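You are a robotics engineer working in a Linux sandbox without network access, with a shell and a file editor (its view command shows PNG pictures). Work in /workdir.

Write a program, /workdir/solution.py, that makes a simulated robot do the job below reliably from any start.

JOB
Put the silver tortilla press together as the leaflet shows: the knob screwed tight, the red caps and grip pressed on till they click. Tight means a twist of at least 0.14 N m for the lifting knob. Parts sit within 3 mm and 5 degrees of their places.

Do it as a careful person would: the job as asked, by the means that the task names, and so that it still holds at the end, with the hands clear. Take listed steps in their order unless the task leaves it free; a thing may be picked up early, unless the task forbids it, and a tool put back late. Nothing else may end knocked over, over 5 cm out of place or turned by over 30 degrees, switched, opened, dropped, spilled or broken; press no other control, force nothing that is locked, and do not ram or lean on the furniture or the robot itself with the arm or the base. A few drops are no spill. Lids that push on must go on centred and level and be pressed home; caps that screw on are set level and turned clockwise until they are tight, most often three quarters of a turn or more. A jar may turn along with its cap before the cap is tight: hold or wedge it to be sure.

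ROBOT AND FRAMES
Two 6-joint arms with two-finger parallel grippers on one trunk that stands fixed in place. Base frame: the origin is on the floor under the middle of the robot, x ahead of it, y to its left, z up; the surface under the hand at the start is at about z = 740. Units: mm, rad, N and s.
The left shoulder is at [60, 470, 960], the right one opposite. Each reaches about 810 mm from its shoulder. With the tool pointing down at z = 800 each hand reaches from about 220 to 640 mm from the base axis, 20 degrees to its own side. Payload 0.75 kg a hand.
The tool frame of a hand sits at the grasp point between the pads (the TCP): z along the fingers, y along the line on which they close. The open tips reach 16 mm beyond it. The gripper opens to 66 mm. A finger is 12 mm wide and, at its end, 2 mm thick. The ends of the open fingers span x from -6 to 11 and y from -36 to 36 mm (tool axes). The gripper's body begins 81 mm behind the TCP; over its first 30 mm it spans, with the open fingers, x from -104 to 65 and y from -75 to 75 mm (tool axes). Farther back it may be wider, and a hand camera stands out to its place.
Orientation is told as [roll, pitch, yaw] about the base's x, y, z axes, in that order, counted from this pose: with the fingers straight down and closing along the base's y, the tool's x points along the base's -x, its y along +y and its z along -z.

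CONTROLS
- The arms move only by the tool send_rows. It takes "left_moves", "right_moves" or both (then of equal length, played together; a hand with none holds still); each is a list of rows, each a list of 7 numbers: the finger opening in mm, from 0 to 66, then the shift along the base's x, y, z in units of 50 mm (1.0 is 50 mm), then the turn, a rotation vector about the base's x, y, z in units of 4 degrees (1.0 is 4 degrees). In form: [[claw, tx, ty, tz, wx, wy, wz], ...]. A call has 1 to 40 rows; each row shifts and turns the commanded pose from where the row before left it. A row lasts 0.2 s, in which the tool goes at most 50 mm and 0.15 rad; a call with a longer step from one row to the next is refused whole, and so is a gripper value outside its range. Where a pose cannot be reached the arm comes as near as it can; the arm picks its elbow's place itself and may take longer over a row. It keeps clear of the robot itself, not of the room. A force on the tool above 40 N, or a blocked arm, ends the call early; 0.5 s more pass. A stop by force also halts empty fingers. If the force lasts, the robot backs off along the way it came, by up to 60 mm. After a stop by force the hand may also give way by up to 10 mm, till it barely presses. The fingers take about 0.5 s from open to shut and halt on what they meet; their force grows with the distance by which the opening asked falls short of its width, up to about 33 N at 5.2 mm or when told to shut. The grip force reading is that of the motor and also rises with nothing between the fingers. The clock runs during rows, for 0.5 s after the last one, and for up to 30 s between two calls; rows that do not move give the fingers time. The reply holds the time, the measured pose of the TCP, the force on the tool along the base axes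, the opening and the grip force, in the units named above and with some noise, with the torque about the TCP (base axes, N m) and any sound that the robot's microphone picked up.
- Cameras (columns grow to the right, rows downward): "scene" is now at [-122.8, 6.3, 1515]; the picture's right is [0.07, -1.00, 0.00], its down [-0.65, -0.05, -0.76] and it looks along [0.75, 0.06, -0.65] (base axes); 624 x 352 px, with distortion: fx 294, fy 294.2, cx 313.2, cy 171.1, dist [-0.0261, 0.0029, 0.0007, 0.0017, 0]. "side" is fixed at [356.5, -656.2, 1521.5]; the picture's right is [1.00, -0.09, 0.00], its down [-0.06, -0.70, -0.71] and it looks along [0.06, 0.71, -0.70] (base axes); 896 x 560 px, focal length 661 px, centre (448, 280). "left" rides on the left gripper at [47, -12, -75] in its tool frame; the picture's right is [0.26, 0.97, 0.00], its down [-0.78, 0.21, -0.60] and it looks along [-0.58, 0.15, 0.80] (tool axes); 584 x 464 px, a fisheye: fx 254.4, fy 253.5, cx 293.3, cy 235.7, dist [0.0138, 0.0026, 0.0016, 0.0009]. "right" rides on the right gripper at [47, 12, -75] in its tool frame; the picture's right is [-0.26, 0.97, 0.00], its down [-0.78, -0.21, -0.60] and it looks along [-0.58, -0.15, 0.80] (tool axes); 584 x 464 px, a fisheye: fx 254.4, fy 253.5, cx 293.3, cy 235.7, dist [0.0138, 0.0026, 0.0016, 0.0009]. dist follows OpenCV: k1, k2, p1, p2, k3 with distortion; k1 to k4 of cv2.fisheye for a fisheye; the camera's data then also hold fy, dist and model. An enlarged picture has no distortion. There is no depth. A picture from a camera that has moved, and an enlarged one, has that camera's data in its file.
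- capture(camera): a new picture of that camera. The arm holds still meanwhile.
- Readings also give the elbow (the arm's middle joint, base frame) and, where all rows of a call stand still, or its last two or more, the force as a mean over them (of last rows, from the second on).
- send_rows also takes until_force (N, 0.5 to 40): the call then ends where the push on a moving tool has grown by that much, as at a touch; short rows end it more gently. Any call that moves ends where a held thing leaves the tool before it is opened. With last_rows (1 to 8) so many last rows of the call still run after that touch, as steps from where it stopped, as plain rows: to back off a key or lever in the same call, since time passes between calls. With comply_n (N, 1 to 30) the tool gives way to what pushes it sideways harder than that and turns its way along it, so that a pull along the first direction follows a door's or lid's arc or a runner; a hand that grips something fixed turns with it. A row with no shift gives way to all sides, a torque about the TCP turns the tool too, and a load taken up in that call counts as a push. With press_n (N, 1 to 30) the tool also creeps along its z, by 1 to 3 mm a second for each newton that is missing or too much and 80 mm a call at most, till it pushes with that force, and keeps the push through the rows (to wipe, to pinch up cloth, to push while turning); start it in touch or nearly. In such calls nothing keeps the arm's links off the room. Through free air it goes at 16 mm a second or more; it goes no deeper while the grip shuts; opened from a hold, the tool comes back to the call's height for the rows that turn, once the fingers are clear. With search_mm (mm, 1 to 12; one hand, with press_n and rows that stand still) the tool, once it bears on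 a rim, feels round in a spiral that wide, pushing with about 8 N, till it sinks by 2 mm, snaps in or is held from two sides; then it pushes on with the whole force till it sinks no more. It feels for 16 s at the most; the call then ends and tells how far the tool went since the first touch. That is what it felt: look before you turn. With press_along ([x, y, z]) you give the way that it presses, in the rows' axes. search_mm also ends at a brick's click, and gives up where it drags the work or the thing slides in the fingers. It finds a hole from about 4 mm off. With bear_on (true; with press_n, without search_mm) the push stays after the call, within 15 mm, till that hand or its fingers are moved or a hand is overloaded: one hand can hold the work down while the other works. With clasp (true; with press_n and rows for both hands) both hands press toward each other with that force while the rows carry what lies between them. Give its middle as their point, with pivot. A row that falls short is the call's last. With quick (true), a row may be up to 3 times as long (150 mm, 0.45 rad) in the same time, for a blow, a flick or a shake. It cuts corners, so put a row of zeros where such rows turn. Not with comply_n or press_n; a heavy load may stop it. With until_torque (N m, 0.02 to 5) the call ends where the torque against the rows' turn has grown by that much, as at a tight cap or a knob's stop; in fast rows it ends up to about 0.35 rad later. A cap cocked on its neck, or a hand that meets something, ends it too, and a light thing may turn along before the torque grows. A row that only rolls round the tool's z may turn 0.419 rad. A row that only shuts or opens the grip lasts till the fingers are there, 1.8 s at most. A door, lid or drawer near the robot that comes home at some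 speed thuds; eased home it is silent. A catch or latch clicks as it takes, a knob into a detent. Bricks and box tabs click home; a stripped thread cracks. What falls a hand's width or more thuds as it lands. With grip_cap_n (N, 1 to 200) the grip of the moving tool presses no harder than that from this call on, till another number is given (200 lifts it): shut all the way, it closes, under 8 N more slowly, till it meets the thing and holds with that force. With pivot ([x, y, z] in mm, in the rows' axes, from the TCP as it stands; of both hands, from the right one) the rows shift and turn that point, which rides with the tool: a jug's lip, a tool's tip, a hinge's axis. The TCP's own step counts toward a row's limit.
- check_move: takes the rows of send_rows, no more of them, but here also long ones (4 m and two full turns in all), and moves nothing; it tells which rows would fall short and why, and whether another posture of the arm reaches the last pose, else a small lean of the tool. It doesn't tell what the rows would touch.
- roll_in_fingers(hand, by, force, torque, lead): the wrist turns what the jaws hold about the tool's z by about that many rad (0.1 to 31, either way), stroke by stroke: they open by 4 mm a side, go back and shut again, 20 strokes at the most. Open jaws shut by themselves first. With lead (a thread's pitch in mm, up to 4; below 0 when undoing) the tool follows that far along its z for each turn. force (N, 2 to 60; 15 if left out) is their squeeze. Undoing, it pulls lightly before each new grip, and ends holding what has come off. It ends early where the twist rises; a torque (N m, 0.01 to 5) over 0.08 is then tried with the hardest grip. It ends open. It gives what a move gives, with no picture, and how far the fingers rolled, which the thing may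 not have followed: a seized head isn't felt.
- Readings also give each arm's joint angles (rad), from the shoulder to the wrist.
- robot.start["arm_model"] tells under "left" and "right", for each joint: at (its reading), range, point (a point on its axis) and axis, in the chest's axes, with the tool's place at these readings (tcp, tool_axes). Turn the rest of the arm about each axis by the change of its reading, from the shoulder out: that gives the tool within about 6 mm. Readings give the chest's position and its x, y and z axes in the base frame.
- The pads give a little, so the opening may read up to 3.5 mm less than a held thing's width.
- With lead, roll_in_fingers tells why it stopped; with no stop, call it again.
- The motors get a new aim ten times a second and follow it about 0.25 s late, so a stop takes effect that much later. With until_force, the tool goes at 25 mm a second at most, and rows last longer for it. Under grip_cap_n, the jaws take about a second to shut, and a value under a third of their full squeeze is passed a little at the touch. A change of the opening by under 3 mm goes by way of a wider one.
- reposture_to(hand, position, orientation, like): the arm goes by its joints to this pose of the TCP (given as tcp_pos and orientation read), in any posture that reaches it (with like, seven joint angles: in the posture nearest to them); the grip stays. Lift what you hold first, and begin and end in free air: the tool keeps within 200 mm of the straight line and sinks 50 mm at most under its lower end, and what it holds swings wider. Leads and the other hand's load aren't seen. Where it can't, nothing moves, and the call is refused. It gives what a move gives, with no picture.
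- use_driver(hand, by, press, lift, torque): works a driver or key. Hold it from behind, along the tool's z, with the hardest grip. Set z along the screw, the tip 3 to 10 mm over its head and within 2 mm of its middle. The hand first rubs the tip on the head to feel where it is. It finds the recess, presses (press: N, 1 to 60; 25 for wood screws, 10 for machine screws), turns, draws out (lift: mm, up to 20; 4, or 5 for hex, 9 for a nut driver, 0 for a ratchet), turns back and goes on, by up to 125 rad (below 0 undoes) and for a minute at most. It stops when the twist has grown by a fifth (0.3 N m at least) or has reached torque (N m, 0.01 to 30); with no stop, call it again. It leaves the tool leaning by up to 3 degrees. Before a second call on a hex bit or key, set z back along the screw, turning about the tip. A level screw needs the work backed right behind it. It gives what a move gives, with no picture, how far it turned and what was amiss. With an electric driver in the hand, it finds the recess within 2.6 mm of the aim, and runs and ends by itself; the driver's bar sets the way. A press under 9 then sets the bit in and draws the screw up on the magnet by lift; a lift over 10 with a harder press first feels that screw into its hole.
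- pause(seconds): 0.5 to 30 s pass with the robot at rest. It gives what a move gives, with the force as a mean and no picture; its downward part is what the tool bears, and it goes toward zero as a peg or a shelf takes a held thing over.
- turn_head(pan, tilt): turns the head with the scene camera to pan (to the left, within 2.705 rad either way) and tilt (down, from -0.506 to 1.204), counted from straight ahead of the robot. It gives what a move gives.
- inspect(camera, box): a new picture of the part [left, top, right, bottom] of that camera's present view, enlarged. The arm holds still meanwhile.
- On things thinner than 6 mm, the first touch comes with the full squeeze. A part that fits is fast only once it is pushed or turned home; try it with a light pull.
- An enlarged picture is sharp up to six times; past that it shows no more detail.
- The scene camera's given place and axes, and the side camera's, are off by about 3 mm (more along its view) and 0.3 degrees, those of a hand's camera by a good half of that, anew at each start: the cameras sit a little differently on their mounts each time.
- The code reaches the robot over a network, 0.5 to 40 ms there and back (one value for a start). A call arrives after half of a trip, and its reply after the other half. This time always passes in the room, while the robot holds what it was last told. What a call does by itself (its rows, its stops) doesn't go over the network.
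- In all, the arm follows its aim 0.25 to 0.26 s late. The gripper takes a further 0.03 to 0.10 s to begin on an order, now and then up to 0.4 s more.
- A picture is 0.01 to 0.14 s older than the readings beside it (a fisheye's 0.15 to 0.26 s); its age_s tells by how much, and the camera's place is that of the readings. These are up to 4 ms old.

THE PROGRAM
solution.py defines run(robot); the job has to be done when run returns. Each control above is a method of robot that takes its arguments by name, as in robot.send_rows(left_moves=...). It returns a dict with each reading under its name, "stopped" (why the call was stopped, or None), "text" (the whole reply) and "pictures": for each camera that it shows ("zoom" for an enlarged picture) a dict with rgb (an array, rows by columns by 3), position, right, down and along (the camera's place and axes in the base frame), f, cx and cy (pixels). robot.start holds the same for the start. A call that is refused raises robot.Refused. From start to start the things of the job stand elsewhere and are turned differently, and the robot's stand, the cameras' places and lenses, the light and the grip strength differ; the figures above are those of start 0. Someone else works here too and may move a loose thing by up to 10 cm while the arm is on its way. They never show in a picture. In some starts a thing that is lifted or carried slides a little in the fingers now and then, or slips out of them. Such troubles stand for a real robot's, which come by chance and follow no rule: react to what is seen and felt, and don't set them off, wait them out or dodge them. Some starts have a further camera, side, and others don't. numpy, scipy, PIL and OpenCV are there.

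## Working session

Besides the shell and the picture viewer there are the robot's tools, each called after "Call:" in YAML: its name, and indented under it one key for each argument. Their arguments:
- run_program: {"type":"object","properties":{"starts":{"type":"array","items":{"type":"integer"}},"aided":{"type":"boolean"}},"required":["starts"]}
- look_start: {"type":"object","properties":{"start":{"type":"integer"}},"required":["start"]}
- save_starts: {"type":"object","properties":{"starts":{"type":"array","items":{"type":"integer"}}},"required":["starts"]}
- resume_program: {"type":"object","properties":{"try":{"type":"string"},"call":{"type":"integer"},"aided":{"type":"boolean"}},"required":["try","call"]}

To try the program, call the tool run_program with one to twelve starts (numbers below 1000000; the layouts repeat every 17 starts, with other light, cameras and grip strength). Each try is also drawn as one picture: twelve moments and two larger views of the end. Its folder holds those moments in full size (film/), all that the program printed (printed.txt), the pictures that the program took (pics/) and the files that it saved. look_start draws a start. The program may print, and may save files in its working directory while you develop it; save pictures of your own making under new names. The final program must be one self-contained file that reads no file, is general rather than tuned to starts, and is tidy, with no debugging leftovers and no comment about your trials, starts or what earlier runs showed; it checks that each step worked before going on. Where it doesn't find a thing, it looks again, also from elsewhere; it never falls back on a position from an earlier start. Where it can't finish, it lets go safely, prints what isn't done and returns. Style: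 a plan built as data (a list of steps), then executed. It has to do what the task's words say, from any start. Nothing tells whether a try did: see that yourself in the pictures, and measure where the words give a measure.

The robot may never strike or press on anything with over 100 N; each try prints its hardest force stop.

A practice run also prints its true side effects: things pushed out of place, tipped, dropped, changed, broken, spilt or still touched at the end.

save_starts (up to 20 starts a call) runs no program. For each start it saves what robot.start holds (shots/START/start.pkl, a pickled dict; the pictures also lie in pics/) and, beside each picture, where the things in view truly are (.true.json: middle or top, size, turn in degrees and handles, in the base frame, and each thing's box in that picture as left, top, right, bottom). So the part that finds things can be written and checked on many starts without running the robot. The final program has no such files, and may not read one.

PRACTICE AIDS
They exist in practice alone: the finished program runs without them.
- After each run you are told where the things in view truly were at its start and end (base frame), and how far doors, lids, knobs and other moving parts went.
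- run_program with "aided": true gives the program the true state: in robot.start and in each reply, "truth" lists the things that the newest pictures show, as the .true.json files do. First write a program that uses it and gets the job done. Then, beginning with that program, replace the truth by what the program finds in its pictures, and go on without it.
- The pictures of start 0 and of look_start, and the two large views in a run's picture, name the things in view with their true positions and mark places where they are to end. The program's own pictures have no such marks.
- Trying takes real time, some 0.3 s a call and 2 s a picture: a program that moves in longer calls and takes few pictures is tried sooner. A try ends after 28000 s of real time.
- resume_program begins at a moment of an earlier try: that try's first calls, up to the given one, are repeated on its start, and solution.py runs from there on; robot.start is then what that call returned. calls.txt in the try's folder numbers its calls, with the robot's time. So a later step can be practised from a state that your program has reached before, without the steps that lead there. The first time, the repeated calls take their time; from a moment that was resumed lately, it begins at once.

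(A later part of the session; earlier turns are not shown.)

```bash
cd /workdir; cat src/k_look.py src/k_hand.py; cat dev/hook.py
```

```text
NEAR, FAR, LOST = 3.0, 15.0, 32.0
IN_FINGERS = (2.5, 1.0, 2.5, 0.03, 0.12, 0.03)


def slack(part, room, shift, span):
    """A frame at the point about which the part would turn, as loose as its pose is in doubt."""
    if isinstance(part.parent, Part):
        tip = pose(None, part.seat.tip)
        frame = Frame(part.T @ tip, part.seat.play, part.parent)
        frame.start = part.seat.T @ tip
        return frame
    if part.parent is not None:
        return Frame(pose(None, PINCH), IN_FINGERS, part.parent)
    spread = vec(3, 3, 1, 0.012, 0.012, 0.04) if span == NEAR else vec(4, 4, 1.5, 0.03, 0.03, min(7 / part.solid.radius, 0.2))
    spread[5] *= not part.kind.round or abs(part.T[2, 2]) < 0.9
    frame = Frame(pose(None, part.middle), spread, shift)
    if part.kind is BASE:
        frame.start = room.standing(part.T) @ inv(part.T) @ frame.T
    return frame


def swings(part, hands):
    """The turns with which a part is sought by the hand that carries it and by any other: it may have swivelled
    between the fingers, or on what it stands on."""
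    step, held, pads = 7 / part.solid.radius, any(hand.held is part for hand in hands), part.parent.world[:3, 1]
    options = (int(0.42 / step), pads), (int(step < 0.2 and (part.kind.round or not held)), pads if held else Z)
    return [[k * step * axis for k in range(-count, count + 1)] for count, axis in options]


def rummage(shots, part, blockers):
    """Finds a part that sits loose in its seat: a pin may have slid out, the lever along its bar and aside."""
    frame, found = part.parent, []
    frame.T = frame.start
    along, first, last, yaws = (Y, -22, 22, np.arange(-4, 5) * 0.015) if part.kind is LEVER else (Z, -1, 55, [0.0])
    slides, axes = np.arange(first, last, 0.5), frame.world[:3, :3]
    for yaw in yaws:
        trial = swung(part, yaw * axes[:, 2])
        scores = sum(sweep_scores(view, Frame(camera.world), trial, blockers, np.outer(slides, axes @ along), 1)
                     for view, camera in shots) - 0.002 * np.minimum(np.abs(slides), 25)
        found.append((scores.max(), slides[scores.argmax()], yaw))
    _, slide, yaw = max(found)
    frame.T = frame.start = frame.T @ pose(rot(yaw * Z), slide * along)


def align(shots, hands, parts, span, floor):
    """Fits the hands, the parts and all that is joined to them to the pictures.

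    Gives how well the parts show, 1 being a sure sighting; under the floor, the fit is undone."""
    room, both = hands[0].room, (hands[0], hands[0].other)
    bodies = [p for p in room.parts if any(p.root is q.root for q in parts)]
    before = [(f, f.parent, f.T) for f in bodies + [h.tool for h in hands]]
    shift = Frame(np.eye(4), (room.doubt, room.doubt, 0, 0, 0, 0) if span == LOST else None)
    frames = [slack(p, room, shift, span) for p in bodies]
    for part, frame in zip(bodies, frames):
        part.attach(frame)
    for hand in both:
        hand.tool.start, hand.tool.spread = hand.tool.T, np.repeat(hand.doubt, 3) if hand in hands else None
    blockers = [p for p in room.parts if p.found and p not in bodies] + both[0].shapes() + both[1].shapes() + [room.sockets]
    if span == NEAR:
        fit(shots, bodies, blockers, NEAR + 1)
    else:
        sought = [p for p in bodies if (p in parts or p.solid.radius > 60) and p.seat is not LEVER_SEAT]
        track(shots, bodies, blockers, {p: swings(p, both) for p in sought}, span)
    for part in (p for p in parts if p.kind in (LEVER, PIN) and isinstance(p.parent.parent, Part)):
        rummage(shots, part, [b for b in bodies + blockers if b is not part])
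        fit(shots, bodies, blockers, 1.0)
    drift, shift.T = shift.T[:3, 3] * (1, 1, 0), np.eye(4)
    for part, (_, parent, _) in zip(bodies, before):
        part.attach(parent)
    quality = min(p.score / p.kind.score for p in parts)
    if quality < floor:
        for frame, _, T in before:
            frame.T = T
    elif span == LOST and any(p.root.parent is None for p in parts):
        room.shift(drift)
    return quality


def true_view(shot):
    view, camera = shot
    view.T = camera.world
    return view


def check_stance(hand, part, view, seen):
    """From close by, makes sure that a red or dark part lies the way round that it was taken to."""
    if not (seen and part.seen_close):
        best = examine(view, hand.room, part, part.T, hand.shapes())
        part.seen_close = max(best.score, seen * part.score) > 0.75 * part.kind.score
        if part.seen_close and (not seen or best.score > part.score - 0.03 and best.T[:3, 2] @ part.T[:3, 2] < 0.85):
            part.T = best.T
            raise Trouble(f'the {part.name} lies another way round')
    if seen and part.kind is CAP and upside_down(view, part):
        part.T, part.seen_close = turned_over(part), True
        raise Trouble('the cap lies with its ends swapped')


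def look(hands, parts, span=NEAR):
    """Takes pictures with the hands' cameras and learns from them where the fingers and the parts truly are."""
    reply = hands[0].robot.pause(seconds=0.5)
    for hand in hands:
        hand.read(reply)
        if hand.held is not None and not hand.feels():
            raise Trouble(f'the {hand.held.name} is no longer in the fingers')
    shots, floor, seen = [hand.shot() for hand in hands], 0.6, False
    for s, enough in ((NEAR, 0.75), (FAR, 0.6), (LOST, 0.6)):
        if s >= span:
            quality = align(shots, hands, parts, s, floor)
            if quality >= floor:
                floor, seen = quality + 0.1, True
            if floor >= enough + 0.1:
                break
    part = parts[0]
    if part.parent is None and part.seat is None:
        if part.solid.tone != 'any':
            check_stance(hands[0], part, true_view(shots[0]), seen)
        part.missed = [] if seen else part.missed + [part.middle]
    if not seen:
        raise Unseen(f'the {min(parts, key=lambda p: p.score / p.kind.score).name} is not where it should be')
    for hand in hands:
        if hand.held in parts:
            hand.true_lens()
        if parts != [hand.held]:
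            hand.doubt = vec(2.0, 0.015)
class Trouble(Exception):
    """A step did not go as planned."""


class Unseen(Trouble):
    """A part does not show in the pictures where it should."""


class Hand(Arm):
    """An arm in the room: where its fingers truly are, what they hold, and how to move without touching things."""

    def __init__(self, robot, side, reply, room):
        self.wrist = Frame(np.eye(4))
        self.tool = Frame(np.eye(4), parent=self.wrist)
        self.fingers = [Frame(np.eye(4), parent=self.tool, solid=finger_solid(k)) for k in (1, -1)]
        self.palm = Frame(np.eye(4), parent=self.tool, solid=palm_solid())
        self.forearm = Frame(np.eye(4), solid=Solid(50.0).rod((0, 0, 0), Z, (-30, FOREARM + 30), 42).done())
        self.room, self.other, self.doubt = room, None, vec(4.0, 0.05)
        super().__init__(robot, side, reply)
        self.held = self.grasp = self.way_out = None
        self.lens = np.eye(4)
        self.mount = self.shot()[1].T
        self.home = self.posture(pose(rot(Z * 0.9 * self.chain.sign) @ DOWN, (270, -450 * self.chain.sign, 1040)))

    def read(self, reply):
        super().read(reply)
        self.room.hear(str(reply.get('heard')))
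        self.wrist.T = self.T
        elbow, _, axes, _ = self.chain.links(self.q)
        self.forearm.T = pose(axes, elbow)
        for finger, k in zip(self.fingers, (1, -1)):
            finger.T = pose(None, k * self.width / 2 * Y)

    @property
    def now(self):
        return self.tool.world

    def posture(self, T, spare=0.0):
        """The posture for a true pose of the tool, the wrist well bent; None if there is none with that much to spare."""
        T = T @ inv(self.tool.T)
        if self.chain.stretch(T) < 603 - 10 * spare:
            return next((q for q in self.chain.solve(T, 0.04 + 0.08 * spare) if q[4] > 0.2 + 0.1 * spare), None)

    def spheres(self, q, opening=None, load=None):
        """The arm, the hand and its load (points in the tool's frame) as spheres in the room."""
        elbow, wrist, _, T = self.chain.links(q)
        finger = FINGER + (0, (self.width if opening is None else opening) / 2, 0, 0)
        local = [finger, finger * (1, -1, 1, 1), PALM, [(*self.mount[:3, 3], 15)]]
        local = np.vstack(local + ([] if load is None else [load]))
        local[:, :3] = apply(T @ self.tool.T, local[:, :3])
        return np.vstack([local, as_spheres(np.linspace(wrist, elbow, 7), 40)])

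    def load(self):
        """What is held, as small spheres in the tool's frame."""
        if self.held is not None:
            return as_spheres(self.held.points(self.held.T), 1.0)

    def route(self, goal):
        """Postures by which the arm gets to the goal clear of everything, or None."""
        obstacles, other, load = self.room.obstacles(self.tool, self.other.tool), self.other.body(), self.load()

        def gap(q):
            s = self.spheres(q, max(self.width, self.claw), load)
            upper_arm = as_spheres(np.linspace(self.chain.shoulder, self.chain.links(q)[0], 7), 45)
            return min(gap_to(s, obstacles), gap_between(s, other) - 15, gap_between(s[:-7], upper_arm))

        def span(a, b):
            return norm((b - a) * (600, 600, 450, 160, 220, 110))

        def free(a, b):
            s, whole = 0.0, span(a, b) + 1e-6
            while s < whole:
                q = a + (b - a) * s / whole
                spare = gap(q) - min([margin] + [g + margin / 230 * span(q, end) for end, g in ends])
                if spare < 0:
                    return False
                s += max(12.0, spare)
            return True

        def raised(q):
            T = self.chain.forward(q)
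            found = [self.chain.near(shifted(T, d), q, 0.05) for d in (55 * Z, 110 * Z, -70 * T[:3, 2])]
            return [p for p in found if p is not None] + [q + up for up in lifts]

        lifts = [vec(0, -0.16, 0, 0, 0.16, 0), vec(0, -0.32, 0.05, 0, 0.27, 0), vec(0, -0.55, 0.35, 0, 0.2, 0)]
        ways = [[]] + [[p] for q in (self.q, goal, (self.q + goal) / 2) for p in raised(q)]
        ways += [[a, *via, b] for a in raised(self.q) for b in raised(goal) for via in ([], [(a + b) / 2 + lifts[1]], [self.home])]
        ways.sort(key=lambda way: sum(map(span, [self.q] + way, way + [goal])))
        noise = np.random.default_rng(0).normal(size=(120, 2, 6)) * (0.3, 0.2, 0.3, 0.4, 0.3, 0.5) + lifts[1]
        detours = [[raised(self.q)[0], self.q + a, goal + b, raised(goal)[0]] for a, b in noise]
        for margin, tried in ((28, ways), (16, ways + detours), (7, ways + detours)):
            ends = [(q, min(gap(q), margin) - 4) for q in (self.q, goal)]
            for way in tried:
                way = [np.clip(q, LIMITS[:, 0] + (0.05, 0.05, 0.05, 0.05, 2.0, 0.05), LIMITS[:, 1] - 0.05) for q in way]
                if all(map(free, [self.q] + way, way + [goal])):
                    return way + [goal]

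    def shapes(self):
        return self.fingers + [self.palm, self.forearm]

    def body(self):
        return self.spheres(self.q, load=self.load())

    def forget(self):
        """How far the fingers lie from where they are read changes with the posture, all but their roll."""
        self.tool.T = pose(rot(rotvec(self.tool.T[:3, :3]) * (0.3, 0.3, 0.9)), 0.3 * self.tool.T[:3, 3])
        self.doubt = np.maximum(self.doubt, (4.0, 0.03))

    def carry_out(self, path, **options):
        if not self.follow(path, **options):
            raise Trouble(f'the {self.side} hand fell short ({self.reply["stopped"] or "out of reach"})')

    def travel(self, q, within):
        way = None if q is None else self.route(q)
        if way is None:
            raise Trouble(f'the {self.side} hand ' + ('cannot reach so far' if q is None else 'finds no free way'))
        self.carry_out(self.sweep(way))
        self.settle(q, within)

    def go(self, T, within=4.0):
        """Travels to a pose by a free way."""
        self.forget()
        self.travel(self.posture(T), within)

    def go_home(self):
        if norm(self.q - self.home) > 0.15:
            self.forget()
            self.travel(self.home, 25.0)

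    def straight(self, poses, step, start=None):
        """Postures along straight ways through true poses of the tool, or None."""
        path = []
        for T in poses:
            more = self.line(T @ inv(self.tool.T), step, 0.008 * step + 0.02, path[-1] if path else start)
            if more is None:
                return None
            path += more
        return path

    def slide(self, *poses, step=15.0, within=None, point=(0, 0, 0), touching=False):
        path = self.straight(poses, step)
        if path is None:
            raise Trouble(f'the {self.side} hand cannot follow a straight way')
        self.carry_out(path, still=1 if within else 0, touching=touching)
        if within:
            self.settle(path[-1], within, point)

    def pinch(self, grasp, **options):
        """Shuts the fingers, a little higher if they catch on the bench, and checks that they meet the part."""
        self.grasp = grasp
        self.grip(0, **options)
        if self.reply['stopped']:
            self.slide(shifted(self.now, 1.5 * Z))
            self.grip(0, **options)
        if not self.feels(3.6):
            raise Trouble(f'the {self.side} fingers shut to {self.width:.0f} mm, not {grasp.width:.0f}')

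    def feels(self, give=5.0):
        return -give < self.width - self.grasp.width < 3.5

    def check_hold(self):
        slip = self.held.T @ self.grasp.T
        if norm(apply(slip, PINCH) - PINCH) > 8 or norm(rotvec(slip[:3, :3])) > 0.35:
            raise Trouble(f'the {self.held.name} has slid too far in the fingers')

    def let_go(self, distance=45.0):
        """Opens the fingers and draws them off what they pinched."""
        self.relax()
        self.grip(min(66, self.grasp.width + 14))
        self.held = self.grasp = self.way_out = None
        self.slide(back(self.now, distance))

    def shot(self):
        """A picture of the hand's camera, with its frame."""
        view = View(self.robot.capture(camera=self.side)['pictures'][self.side])
        return view, Frame(self.lens @ inv(self.T) @ view.T, parent=self.tool)

    def true_lens(self):
        """A held part lies midway between the pads: as far as it seems to lie aside, the camera sits off its place."""
        aside = pose(None, -0.5 * apply(self.held.T @ self.grasp.T, PINCH)[1] * Y)
        self.lens, self.held.T, self.tool.T = aside @ self.lens, aside @ self.held.T, self.tool.T @ inv(aside)
import io, os, pickle, sys, time, traceback
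np.set_printoptions(precision=1, suppress=True, linewidth=200)
DEV = dict(calls=0, clock=0.0, truth={}, shots=0, t0=time.time(), job=None)
os.makedirs('ov', exist_ok=True)
def log(*a):
    with open('log.txt', 'a') as f: print(f"[{DEV['calls']} {DEV['clock']:.0f}/{time.time() - DEV['t0']:.0f}]", *a, file=f)
def fm(v, n=1): return '(' + ' '.join(f'{x:.{n}f}' for x in np.ravel(v)) + ')'
def six(T): return fm(np.r_[T[:3, 3], np.degrees(rotvec(T[:3, :3]))])
def where(T):
    tilt = np.degrees(np.arccos(np.clip(T[2, 2], -1, 1))); a = T[:3, 2] if 45 < tilt < 135 else T[:3, 0]
    return f'({T[0,3]:.0f},{T[1,3]:.0f},{T[2,3]:.0f} y{np.degrees(np.arctan2(a[1], a[0])):.0f} t{tilt:.0f})'
class Counted:
    def __init__(s, r): s.r, s.start, s.Refused = r, r.start, r.Refused
    def __getattr__(s, name):
        def call(**k):
            DEV['calls'] += 1
            if time.time() - DEV['t0'] > MOST_TIME: raise KeyboardInterrupt
            r = getattr(s.r, name)(**k)
            DEV['clock'] = r.get('clock', DEV['clock'])
            if r.get('truth'): DEV['truth'] = r['truth']
            if r.get('stopped') or r.get('heard') or 'out of reach' in r['text']:
                log('  !', name, 'stopped:', r.get('stopped'), 'heard:', r.get('heard'), 'OOR' * ('out of reach' in r['text']))
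            with open('calls.pk', 'ab') as f:
                pickle.dump((DEV['calls'], name, k, {a: b for a, b in r.items() if a not in ('pictures', 'arm_model')}), f)
            return r
        return call
def shared():
    d = {}
    for n, v in list(globals().items()):
        if isinstance(v, (type, Kind, Seat, Solid)) and not n.startswith('_'): d[n] = v
        if isinstance(v, Kind):
            d[n + '.solid'] = v.solid
            d.update({f'{n}.g{i}': g for i, g in enumerate(list(v.grasps) + list(v.hauls))})
    return {n: v for n, v in d.items() if not isinstance(v, type) or v.__module__ == Job.__module__}
def dumps(job):
    ids = {id(v): n for n, v in shared().items()}; ids[id(DEV['job'].robot)] = 'robot'
    class P(pickle.Pickler):
        def persistent_id(s, o): return 'none' if isinstance(o, View) else ids.get(id(o))
        def reducer_override(s, o):
            if type(o).__module__ == Job.__module__ and not isinstance(o, type): return object.__new__, (type(o),), o.__dict__
            return NotImplemented
    for h in DEV['job'].hands: h.reply = {k: v for k, v in h.reply.items() if k not in ('pictures', 'arm_model')}
    b = io.BytesIO(); P(b).dump(job)
    return b.getvalue()
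def save_state(job, i):
    pickle.dump((i, dumps(job)), open(f"st_{DEV['calls']}.pkl", 'wb'))
def load_state(robot, blob):
    d = dict(shared(), robot=robot, none=None)
    class U(pickle.Unpickler):
        def persistent_load(s, n): return d[n]
    job = U(io.BytesIO(blob)).load()
    j = job if isinstance(job, Job) else job[0]
    j.head.tiles = []
    for p in j.room.parts: p.__dict__.setdefault('missed', [])
    for h in j.hands: h.__dict__.setdefault('lens', np.eye(4))
    j.room.__dict__.setdefault('trunk', j.room.fixed[1])
    for t in j.room.fixed + [s for h in j.hands for s in h.shapes()]: t.solid.cones = [c if len(c) == 5 else (*c, 50.0) for c in t.solid.cones]
    return job
def overlay(shots, bodies, blockers):
    ims = []
    for view, camera in shots:
        im = cv2.resize(view.rgb[..., ::-1], None, fx=2, fy=2, interpolation=cv2.INTER_CUBIC)
        for b in bodies:
            q = visible_edges(view, camera, b, list(bodies) + blockers)[0]
            for u, v in view.pixels(q) * 2 + 0.5: cv2.circle(im, (int(u * 4), int(v * 4)), 4, (0, 255, 0) if b.parent is None or isinstance(b.parent, Part) else (0, 255, 255), -1, 8, 2)
        ims.append(im)
    DEV['shots'] += 1
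    cv2.imwrite(f"ov/{DEV['calls']:04d}.jpg", np.hstack(ims), [cv2.IMWRITE_JPEG_QUALITY, 80])
_align = align
def align(shots, hands, parts, span, floor):
    room = hands[0].room
    bodies = [p for p in room.parts if any(p.root is q.root for q in parts)]
    rel = [[inv(h.now) @ p.world for p in parts] for h in hands]
    blob = dumps((DEV['job'], [({k: x for k, x in v.__dict__.items() if k != 'levels'}, c) for v, c in shots], hands, parts, span))
    quality = _align(shots, hands, parts, span, floor); ok = quality >= floor
    if not ok or len(hands) > 1 and span > NEAR or any(p.kind is LEVER for p in parts) or min(p.score / p.kind.score for p in parts) < 0.8:
        open(f"lk_{DEV['calls']}_{span:.0f}.pk", 'wb').write(blob)
    moved = ' '.join(fm(apply(inv(hands[0].now) @ p.world, p.solid.centre) - apply(r, p.solid.centre)) for p, r in zip(parts, rel[0]))
    log('   look', ''.join(h.side[0] for h in hands), f'{span:.0f}', 'ok' if ok else 'FAIL', ' '.join(f'{p.name[:5]}:{p.score:.2f}/{p.count:.0f}' for p in bodies), moved,
        'tool', ' '.join(six(h.tool.T) for h in hands), *(['held', six(h.held.T @ h.grasp.T)] for h in hands[:1] if h.held is not None and False),
        ''.join(' slip' + six(h.held.T @ h.grasp.T) for h in hands if h.held is not None))
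    overlay(shots, bodies, hands[0].shapes() + hands[0].other.shapes())
    return quality
def traced(owner, name, before=None, after=None):
    old = owner[name] if isinstance(owner, dict) else getattr(owner, name)
    def new(*a, **k):
        if before: log(before(*a, **k))
        r = old(*a, **k)
        if after: log(after(*a, **k))
        return r
    owner.__setitem__(name, new) if isinstance(owner, dict) else setattr(owner, name, new)
G = globals()
traced(G, 'take', lambda h, p, hold: f' take {h.side} {p.name} {where(p.world)} s{hold.grasp.slant} c{hold.cost:.1f}',
       lambda h, p, hold: f'  pinched w{h.width:.1f} off {six(inv(p.world @ hold.T) @ h.now)}')
traced(G, 'put', lambda h, T: f' put {where(T)}')
traced(G, 'draw', lambda h, poses, f: f' draw to {where(poses[-1])}', lambda h, poses, f: f'  drawn {where(h.held.world)}')
traced(G, 'haul_base', lambda j, h, d: f' haul e{h.end} raised {h.raised} w{np.abs(h.wring).max():.0f} to {where(h.poses[-1])}', lambda j, h, d: f'  hauled {where(j.base.T)}')
traced(Job, 'survey', None, lambda j: ' survey ' + ' '.join(f'{p.name[:5]}{where(p.world)}' for p in [j.base] + j.loose()) + f' drift {fm(j.room.drift)}')
traced(Fitting, 'steer', None, lambda s, p, *a, **k: f'  steer {fm(p)} -> {fm(s.error())}')
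traced(Fitting, 'push', None, lambda s, p, *a, **k: f'  push {fm(p)} -> {fm(s.error())}')
traced(Fitting, 'look', None, lambda s, *a: f'    error {fm(s.error())} mid {fm(s.error(s.part.solid.centre))} base {where(s.job.base.T)}')
traced(Fitting, 'squeeze', None, lambda s, f, **k: f'  squeeze {f} -> {fm(s.error())} {s.job.room.latched}')
traced(Fitting, 'leave', None, lambda s: '  left; misfits ' + ' '.join(f'{p.name[:5]}{fm(misfit(p))}' for p in s.job.room.parts if p.seat not in (None, BASE_SEAT) and isinstance(p.parent, Part)))
traced(G, 'straighten', lambda h, p, hold: f' straighten {h.side} {p.name} s{hold.grasp.slant} c{hold.cost:.1f}')
traced(G, 'rummage', None, lambda s, l, b: f'    {l.name} slid {six(inv(l.seat.T) @ l.parent.T)}')
traced(Job, 'look_over', None, lambda j, *a: '  over; misfits ' + ' '.join(f'{p.name[:5]}{fm(misfit(p))}' for p in j.room.parts if p.seat not in (None, BASE_SEAT)))
traced(Hand, 'roll', None, lambda h, a, *b, **k: f'  roll {a:.2f} -> {h.q[5] * h.chain.sign:.2f} twist {h.twist:.2f} w{h.width:.1f}')
_recover = Job.recover
def recover(job):
    e = sys.exc_info()
    if e[1]:
        log('TROUBLE', e[1], '@', ' '.join(f.name for f in traceback.extract_tb(e[2])[1:] if f.name != 'new'))
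        if not isinstance(e[1], (Trouble, job.robot.Refused)): log(traceback.format_exc())
        open(f"tr_{DEV['calls']}.pk", 'wb').write(dumps(job))
        print(f"[{DEV['calls']}]", str(e[1])[:80]); DEV['troubles'] = DEV.get('troubles', 0) + 1
        if DEV['troubles'] > MOST_TROUBLES: raise KeyboardInterrupt
    _recover(job)
Job.recover = recover
MOST_TROUBLES, LAST_STEP, MOST_TIME = 12, 99, 4800
def run(robot):
    robot = Counted(robot)
    first, job = (STATE[0], load_state(robot, STATE[1])) if 'STATE' in G else (0, Job(robot))
    DEV['job'] = job
    try:
        for i, (name, step, seat) in list(enumerate(PLAN))[first:LAST_STEP + 1]:
            log('STEP', i, name); save_state(job, i)
            reason = carry_through(job, step, seat, fresh=i == 0)
            if reason is not None:
                return print('FAILED', name, reason)
        save_state(job, i + 1)
        job.recover()
        print('DONE', f"real {time.time() - DEV['t0']:.0f}")
    except KeyboardInterrupt: print('gave up at', name)
    except Exception: log(traceback.format_exc()); print('CRASH', traceback.format_exc()[-120:])
```

```bash
cd /workdir; cat src/k_steps.py
```

```text
PECKS = [0 * Z, 0 * Z] + [r * turn(a)[:3, 0] for r, first in ((2.6, 0), (4.6, 0), (3.6, 45)) for a in first + vec(0, 180, 90, 270)]
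SOFT_GRIP, FIRM_GRIP, FULL_GRIP, TIGHT = 15, 23, 200, 0.24


def misfit(part):
    """How far a seated part's middle is from its place (mm) and how far it is turned (degrees)."""
    off = inv(part.seat.T) @ part.T
    turned = np.arccos(min(off[2, 2], 1.0)) if part.kind.round else norm(rotvec(off[:3, :3]))
    return norm(apply(off, part.solid.centre) - part.solid.centre), np.degrees(turned)


def lies_true(part, within):
    shift, turned = misfit(part)
    return shift < within and turned < 3.5


class Fitting:
    """A held part on its way into its seat. Places are those of its tip, in the seat's axes."""

    def __init__(self, job, seat, hold):
        self.job, self.seat, self.hold, self.hand = job, seat, hold, hold.hand
        self.part, self.on, self.eyes = hold.hand.held, job.seated(seat.on), [hold.hand]
        self.bearing, job.room.latched = 0 * Z, False

    @property
    def frame(self):
        return self.on.world @ self.seat.T @ pose(None, self.seat.tip)

    def tool(self, place, roll=0.0):
        tip = pose(None, self.seat.tip)
        return self.frame @ pose(rot(Y * np.radians(-roll)), place) @ inv(tip) @ self.hold.turn @ inv(self.part.T)

    def error(self, point=None):
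        """Where the tip, or another point of the part, is from where it belongs."""
        point = self.seat.tip if point is None else point
        return apply(inv(self.on.world @ self.seat.T) @ self.part.world @ inv(self.hold.turn), point) - point

    def look(self, span=NEAR):
        look(self.eyes, [self.part, self.job.base], span)

    def steer(self, place, roll=0.0, within=0.8):
        self.hand.slide(self.tool(place, roll), step=6.0, within=within, point=apply(self.part.T, self.seat.tip))
        self.note()

    def push(self, place, roll=0.0):
        self.hand.slide(self.tool(place, roll), step=2.5, touching=True)
        self.note()

    def note(self):
        self.hand.way_out = (self.seat.mouth + 15 - self.error()[2]) * self.frame[:3, 2]

    def watch(self, sides, spot, busy, nearest):
        """Has the other hand's camera watch a spot of the base, from one of the sides."""
        other, T = self.hand.other, self.job.base.world
        sides = sides @ T[:3, :3].T - 0.25 * other.chain.sign * Y
        place = lookout(other, apply(T, spot), sides, np.vstack([self.hold.spheres, *busy]), nearest)
        if place is not None:
            other.go(place, 10.0)
            self.eyes.append(other)

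    def back_up(self):
        """Has the other hand hold what the part goes on; the lever is set straight and kept down."""
        other = self.hand.other
        (straighten if self.on.kind is LEVER else take)(other, self.on, self.hold.helper)
        if self.on.kind is LEVER:
            other.exert = self.bearing = -4 * Z
            other.play([other.aim])
        elif misfit(self.on)[0] > 5.0:
            raise Trouble('the pin has slid out of its hinge')
        self.eyes.append(other)

    def call_other(self):
        """Brings the other hand to back the work or to watch it."""
        seat = self.seat
        if seat.backed:
            self.back_up()
        elif seat is LOWER_SEAT:
            self.watch(seat.views, seat.spot, [], 170)
        elif seat is not KNOB_SEAT:
            sweep = [as_spheres(self.part.points(self.tool(d * Z) @ self.part.T), 1.0) for d in (0, seat.hover)]
            self.watch(seat.views, seat.spot, sweep, 85)
        self.look(LOST)

    def come_in(self):
        """Brings the part before its seat."""
        self.hand.go(self.tool(self.seat.hover * Z))
        self.call_other()
        self.hand.check_hold()

    def check_line(self):
        """A part that has gone in lies along the axis of its seat."""
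        if norm(self.error(self.part.solid.centre)[:2]) > 6.5:
            self.part.seat = None
            raise Trouble(f'the {self.part.name} lies askew')

    def enter_fork(self):
        """A knuckle fits its fork too closely to drop in: it goes in rolled, feels for one ear and is set straight."""
        roll = 7.0 if self.part.kind is LEVER else 5.0
        first = min((1, -1), key=lambda k: self.hand.chain.stretch(self.tool(30 * Z, k * roll)))
        for k, aside in ((first, 0), (first, 2), (-first, 0)):
            self.steer(((4 + aside) * k, 0, 35), k * roll, 1.5)
            self.look()
            self.steer(((4 + aside) * k, 0, 29), k * roll)
            for x, z, share in ((4 + aside, 20.5, 1), (-6, 16.5, 1), (-4, 12, 0.7)):
                self.push((x * k, 0, z), k * roll * share)
            self.look()
            if self.error()[2] < 19.5:
                return self.push(6 * Z)
            self.push(35 * Z)
        raise Trouble(f'the {self.part.name} does not go between the ears')

    def set_down(self, height):
        """Floats the part just over its seat, corrects, and lowers it."""
        for _ in range(3):
            self.look()
            self.hand.slide(self.tool(height * Z), step=5.0, within=0.7, point=PINCH)
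            self.push(-3 * Z)
            self.look()
            if max(norm(self.error(p) * (1, 1, 0.4)) for p in (self.seat.tip, self.part.solid.centre)) < 1.7:
                return
            self.push(height * Z)
        self.push(-3 * Z)

    def thrust(self, aside, depth):
        """Pushes the part on for as long as it follows, steering against the sag that would make it bind."""
        goal = self.error()[2]
        while self.error()[2] - goal < 5.5 and goal > depth - 7:
            goal = max(self.error()[2] - 9, depth - 7)
            line = aside * np.clip(goal / (0.8 * self.seat.mouth), 0.3, 1)
            self.push(line + np.clip(0.7 * (line - self.error()), -3, 3) * (1, 1, 0) + goal * Z)

    def insert(self, depth):
        """Slides the part in along its axis to within that depth of home; where it sticks, it is tried a little aside."""
        self.steer((self.seat.mouth + 6) * Z, within=1.2)
        self.look()
        pecks, deepest = list(PECKS), self.seat.mouth
        while pecks:
            aside = pecks.pop(0)
            self.steer(aside + min(self.error()[2] + 3, self.seat.mouth + 3) * Z, within=0.7)
            self.thrust(aside, depth)
            if not self.hand.feels() and self.error()[2] < self.seat.mouth - 9:
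                self.hand_over()
                break
            self.look()
            if self.error()[2] < depth:
                return self.check_line()
            self.hand.check_hold()
            if self.error()[2] < deepest - 3.5:
                pecks, deepest = PECKS[1:], self.error()[2]
        raise Trouble(f'the {self.part.name} does not slide home')

    def squeeze(self, force, from_here=False):
        """The two hands push the part and the work together."""
        hands, axis = (self.hand, self.hand.other), self.frame[:3, 2]
        hands[0].exert, hands[1].exert = -force * axis, force * axis + self.bearing
        rows = [hand.rows([hand.q + hand.trim if from_here else hand.aim] * 3) for hand in hands]
        rows = [r + [r[0][:1] + [0] * 6] * (max(map(len, rows)) - len(r)) for r in rows]
        reply = self.job.robot.send_rows(**{hand.side + '_moves': r for hand, r in zip(hands, rows)})
        for hand in hands:
            hand.read(reply)
            if reply['stopped']:
                hand.rest()
        return not reply['stopped']

    def click(self):
        """Presses harder and harder till the part clicks, then eases off without any pull on it.

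        Between tries the fingers pinch anew, which frees a part that sits cocked."""
        room, self.part.seat = self.job.room, self.seat
        for most in (12, 18, 24, 30):
            for force in range(3, most + 1, 3):
                if not self.squeeze(force) or room.latched:
                    break
            self.squeeze(3, from_here=True)
            if room.latched:
                break
            if self.error()[2] < 4:
                self.squeeze(1)
                for hand in self.eyes[:2 if self.part.kind is CAP else 1]:
                    hand.grip(hand.grasp.width + 6)
                    hand.pinch(hand.grasp)
        self.look()
        if not room.latched and self.job.attempt > 2:
            room.latched = norm(self.error() * (0.4, 0.4, 1)) < 1.0
        for hand in self.eyes:
            hand.claw = hand.grasp.width + 14
        self.squeeze(1)

    def hand_over(self):
        """From now on the part goes with what it sits on."""
        self.part.attach(self.on, inv(self.on.world) @ self.part.world @ inv(self.hold.turn))
        self.part.seat, self.hand.held = self.seat, None

    def leave(self):
        """Lets the part go in its seat and makes sure that it stays there."""
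        job, part = self.job, self.part
        self.hand_over()
        for hand in self.eyes:
            if hand.grasp is not None:
                hand.let_go()
        with suppress(Unseen):
            look(self.eyes, [job.base], FAR)
        part.fast = job.room.latched
        if min(p.score / p.kind.score for p in (job.base, part)) < 0.6:
            job.confirm(part)


def bring(job, seat):
    fitting = Fitting(job, seat, job.fetch(seat))
    fitting.come_in()
    return fitting


def regrasp(job, seat, holds):
    """Takes hold again of a part in its seat."""
    part, hold = job.seated(seat), cheapest(holds.values())
    if hold is None:
        raise Trouble(f'no hand can take hold of the {part.name} in its place')
    hold.hand.other.go_home()
    take(hold.hand, part, hold)
    own(hold.hand, part, hold)
    part.seat = seat
    return Fitting(job, seat, hold)


def haul_base(job, haul, drift):
    """Draws the base along; drift: that of the room when the haul was planned."""
    base, hand, room = job.base, haul.hold.hand, job.room
    hand.other.go_home()
    take(hand, base, haul.hold)
    own(hand, base, haul.hold)
    base.seat, lift = BASE_SEAT, (5.5 if haul.raised else 2.0) * Z
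    poses = [shifted(T, room.drift - drift) for T in haul.poses]
    hand.exert = lift
    if haul.raised:
        hand.slide(haul.stance(poses[0]) @ haul.hold.T, step=4.0, within=3.0)
    for i in range(2, len(poses), 4):
        hand.exert, hand.wring = lift + 0.8 * vec(haul.force[i].real, haul.force[i].imag, 0), 0.8 * haul.wring[i]
        hand.slide(*[haul.stance(T) @ haul.hold.T for T in poses[i - 1:i + 3]], touching=True)
    hand.exert, hand.wring = 0 * Z, 0.0
    hand.slide(room.standing(poses[-1]) @ haul.hold.T, step=4.0, touching=True)
    base.attach(None, room.standing(base.world))
    hand.let_go()


def lifters_of(job, *without):
    """The hands that can get at the upper plate once the small parts and the given ones are out of the way."""
    bares = (job.obstacles(*job.small([], socketed), *without) for socketed in (False, True))
    holds = (picks_of(job.hands, job.upper, bare) or slides_of(job.hands, job.upper, bare) for bare in bares)
    return {hand for hand, _ in next(filter(None, holds), {})}


def bring_near(job, seat):
    """Clears the front of the bench and draws the base there, where both hands reach all round it."""
    base, upper, hands = job.base, job.upper, job.hands
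    for _ in range(7):
        lifters, fixtures, job.station = lifters_of(job), job.fixtures(), None
        if lifters and station_cost(hands, base.T, fixtures, lifters, 0.8) < 20:
            job.station = base.T
            job.clear(job.zone())
            job.park(upper, job.zone(), ready=True)
            job.station = None
            return
        best, hauls, stays = np.inf, [], [] if lifters else [(inv(upper.T), upper.solid)]
        for cost, T in stations(hands, base, fixtures, stays, lifters or lifters_of(job, base) or hands):
            found = plan_hauls(hands, base, T, fixtures + stays)
            if found and cost + sum(haul.cost for haul in found) < best:
                best, hauls, job.station = cost + sum(haul.cost for haul in found), found, T
        if not hauls:
            break
        drift, zone = job.room.drift, job.zone()
        for haul in hauls:
            zone += [shadow(base.points(a), base.points(b)) for a, b in zip(haul.poses[::4], haul.poses[4::4])]
            zone += [shadow(below(haul.spheres, 800))]
        for part in job.small([]):
            job.park(part, zone)
        for part in [upper] * bool(lifters) + [p for p in job.loose() if p.kind is PIN]:
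            job.park(part, zone, ready=True)
        job.clear(zone, but=upper)
        haul_base(job, hauls[0], drift)
        job.survey()
    raise Trouble('the base cannot be brought to where both hands reach it')


def lay_plate(job, seat):
    """Lays a plate in its place."""
    if job.seated(seat) is None:
        fitting = bring(job, seat)
        if seat is LOWER_SEAT:
            fitting.steer(12 * Z, within=1.5)
        else:
            fitting.enter_fork()
        fitting.set_down(7.0 if seat is LOWER_SEAT else 3.5)
        fitting.leave()
        if lies_true(fitting.part, 2.3):
            return
    centre(job, seat, 2.0)


def centre(job, seat, within=1.4):
    """Shifts a seated plate within its play till it lies in the middle of its place."""
    part = job.seated(seat)
    for allowed in (within, within + 0.3, within + 0.6, 2.8):
        job.look_over()
        if lies_true(part, allowed):
            return
        if allowed == 2.8:
            break
        fitting = regrasp(job, seat, all_holds(job.hands, part.kind.grasps, part.kind, part.world, 8 * Z, job.obstacles(),
                                               play=15.0, roll=0.3, reach=LAY_REACH + 15, spare=0.4))
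        fitting.hand.exert = part.kind.weight * Z
        fitting.watch(LOWER_SEAT.views, LOWER_SEAT.spot, [], 150)
        fitting.look(LOST)
        fitting.set_down(7.0 if seat is LOWER_SEAT else 2.0)
        fitting.leave()
    raise Trouble(f'the {part.name} does not lie true')


def lay_lever(job, seat):
    """Lays the lever in its fork, and slides it along there till its eye lies between the holes of the ears."""
    lever, base = job.seated(seat), job.base

    def place():
        return base.world @ shifted(seat.T, lever.T[1, 3] * Y + FORK * Y)

    if lever is None:
        fitting = bring(job, seat)
        fitting.enter_fork()
        fitting.look()
        fitting.steer(3 * Z)
        fitting.push(-3 * Z)
        fitting.hand_over()
        lever, hold = fitting.part, fitting.hold
    else:
        hold = cheapest(job.goals(seat).values())
        if hold is None:
            raise Trouble('no hand reaches the lever')
        hold.hand.other.go_home()
        approach(hold.hand, hold, lambda: place() @ inv(hold.turn), [base])
    hand = hold.hand
    hand.grasp = hold.grasp
    for allowed in (1.0, 1.2, 1.4, 1.6, 1.9, 2.2, 0):
        hand.relax()
        hand.grip(hold.opening)
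        with suppress(Unseen):
            look([hand], [lever, base])
        if lever.score < 0.6 * LEVER.score:
            hand.let_go()
            job.confirm(lever)
            raise Trouble('the lever does not lie in its fork')
        shift = base.world[:3, 1] * -(lever.T[1, 3] + FORK)
        if norm(shift) < allowed:
            return hand.let_go()
        if allowed:
            hand.slide(place() @ hold.grasp.T, step=4.0, within=1.0, point=PINCH)
            hand.pinch(hold.grasp)
            hand.slide(shifted(hand.now, shift), step=2.0, within=0.5, point=PINCH)
    raise Trouble('the eye of the lever does not line up with the ears')


def slip_in(job, seat):
    """Slides a pin through its hinge, or the knob onto its stud; if that has failed before, the hinge is lined up anew."""
    part, depth = job.seated(seat), 2.5 if seat.kind is PIN else 8.0
    if part is not None:
        job.confirm(part)
    if part is None:
        if job.attempt and seat is HINGE_PIN:
            centre(job, UPPER_SEAT)
        if job.attempt and seat is PIVOT_PIN:
            lay_lever(job, LEVER_SEAT)
        fitting = bring(job, seat)
    elif misfit(part)[0] > depth + 2:
        fitting = regrasp(job, seat, job.goals(seat))
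        part.seat = None
        fitting.call_other()
    else:
        return
    fitting.insert(depth)
    fitting.leave()


def press_on(job, seat):
    """Presses a cap or the grip on till it clicks, while the other hand holds the pin or the lever against it."""
    part = job.seated(seat)
    if part is None:
        if job.attempt and seat.kind is CAP:
            slip_in(job, seat.on)
        fitting = bring(job, seat)
        fitting.insert(8.0 if seat.kind is CAP else 20.0)
    else:
        job.confirm(part)
        if part.fast:
            return
        fitting = regrasp(job, seat, job.goals(seat))
        fitting.call_other()
        fitting.check_line()
    fitting.click()
    fitting.leave()
    if not fitting.part.fast:
        raise Trouble(f'the {fitting.part.name} has not clicked home')


def twist_home(hand):
    """Turns on in small steps with a firm grip; tells whether the twist rose to the tight one."""
    hand.grip(0, grip_cap_n=FIRM_GRIP)
    twists = [0.0]
    for _ in range(30):
        angle = hand.chain.sign * hand.aim[5] + 0.02
        if angle > 3.0:
            break
        hand.roll(angle, 0.02)
        twists.append(hand.twist)
        if not hand.feels():
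            raise Trouble('the knob has slipped from the fingers')
        if np.mean(twists[-2:]) > TIGHT:
            return True
    return False


def screw_tight(job, seat):
    """Turns the knob stroke by stroke, the wrist's axis on the knob's, till it is tight."""
    if job.attempt:
        slip_in(job, seat)
    knob, hold = job.seated(seat), cheapest(job.goals(seat).values())
    if hold is None:
        raise Trouble('no hand reaches the knob')
    hand = hold.hand
    hand.other.go_home()
    hand.claw = 46.0
    hand.go(back(knob.world @ hold.T, 18))
    seen = []
    for angle in (0.54, -2.6):
        hand.roll(angle, 0.3)
        look([hand], [job.base], FAR)
        seen.append(hand.T @ inv(hand.now) @ knob.world)
    axis, hand.tool.T = unit(seen[0][:3, 2] + seen[1][:3, 2]), np.eye(4)
    point = np.mean([apply(T @ hold.T, PINCH[2] * Z) for T in seen], 0)
    R = tool_frame(-axis, hand.T[:3, 1])
    try:
        for stroke in range(16):
            depth = 2 + min(0.8 * stroke, max(knob.T[2, 3] - STUD[2], 0))
            hand.slide(pose(R, point + (PINCH[2] - depth) * axis), step=5.0, within=0.8, point=PINCH)
            hand.relax()
            hand.pinch(hold.grasp, grip_cap_n=SOFT_GRIP)
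            hand.exert = -3 * axis
            if not hand.roll(2.5, 0.14, until_torque=0.12) and twist_home(hand):
                break
            hand.exert = 0 * axis
            hand.grip(44)
            hand.roll(-2.6, 0.3)
        else:
            raise Trouble('the knob does not get tight')
    finally:
        hand.relax()
        hand.grip(44, grip_cap_n=FULL_GRIP)
    hand.let_go()
    look([hand], [job.base], FAR)
    if misfit(knob)[0] > 3.0:
        raise Trouble('the knob has not gone down on its stud')


def check(job, seat):
    """Looks the finished press over, and swings the lever to the middle of its play."""
    grip, lever = job.seated(GRIP_SEAT), job.seated(LEVER_SEAT)
    for allowed in (1.6, 2.0, 2.4, 3.0):
        job.look_over(grip)
        if lies_true(lever, allowed):
            return
        hold = cheapest(all_holds(job.hands, GRIP.grasps, GRIP, job.base.world @ GRIP_SEAT.on_base, 0 * Z,
                                  job.obstacles(grip), play=32.0, roll=0.25, spare=0.4).values())
        if hold is not None and allowed < 3.0:
            hold.hand.other.go_home()
            straighten(hold.hand, grip, hold)
            hold.hand.let_go()
    raise Trouble('the lever does not lie true')


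PLAN = [
    ('set the base where both hands reach it', bring_near, BASE_SEAT),
    ('lay the lower plate on the base', lay_plate, LOWER_SEAT),
    ('lay the upper plate between the low ears', lay_plate, UPPER_SEAT),
    ('push a pin through the hinge', slip_in, HINGE_PIN),
    ('press a cap on the hinge pin', press_on, HINGE_CAP),
    ('set the knob on its stud', slip_in, KNOB_SEAT),
    ('screw the knob tight', screw_tight, KNOB_SEAT),
    ('centre the upper plate', centre, UPPER_SEAT),
    ('lay the lever between the tall ears', lay_lever, LEVER_SEAT),
    ('push a pin through the lever', slip_in, PIVOT_PIN),
    ('press a cap on the lever pin', press_on, PIVOT_CAP),
    ('press the grip on the lever', press_on, GRIP_SEAT),
    ('look the press over', check, BASE_SEAT),
]


def carry_through(job, step, seat, fresh):
    """Does a step, after trouble again from a new survey; gives the last trouble if it cannot be done."""
    for job.attempt in range(10):
        try:
            if job.attempt or fresh:
                job.survey()
            return step(job, seat)
        except Exception as trouble:
            reason = str(trouble)
            job.recover()
    return reason


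def run(robot):
    job = Job(robot)
    for i, (name, step, seat) in enumerate(PLAN):
        reason = carry_through(job, step, seat, fresh=i == 0)
        if reason is not None:
            print(f'Could not {name}: {reason}.')
            print('Not done: ' + '; '.join(name for name, _, _ in PLAN[i:]) + '.')
            return
    job.recover()
    print('The tortilla press is put together.')
```

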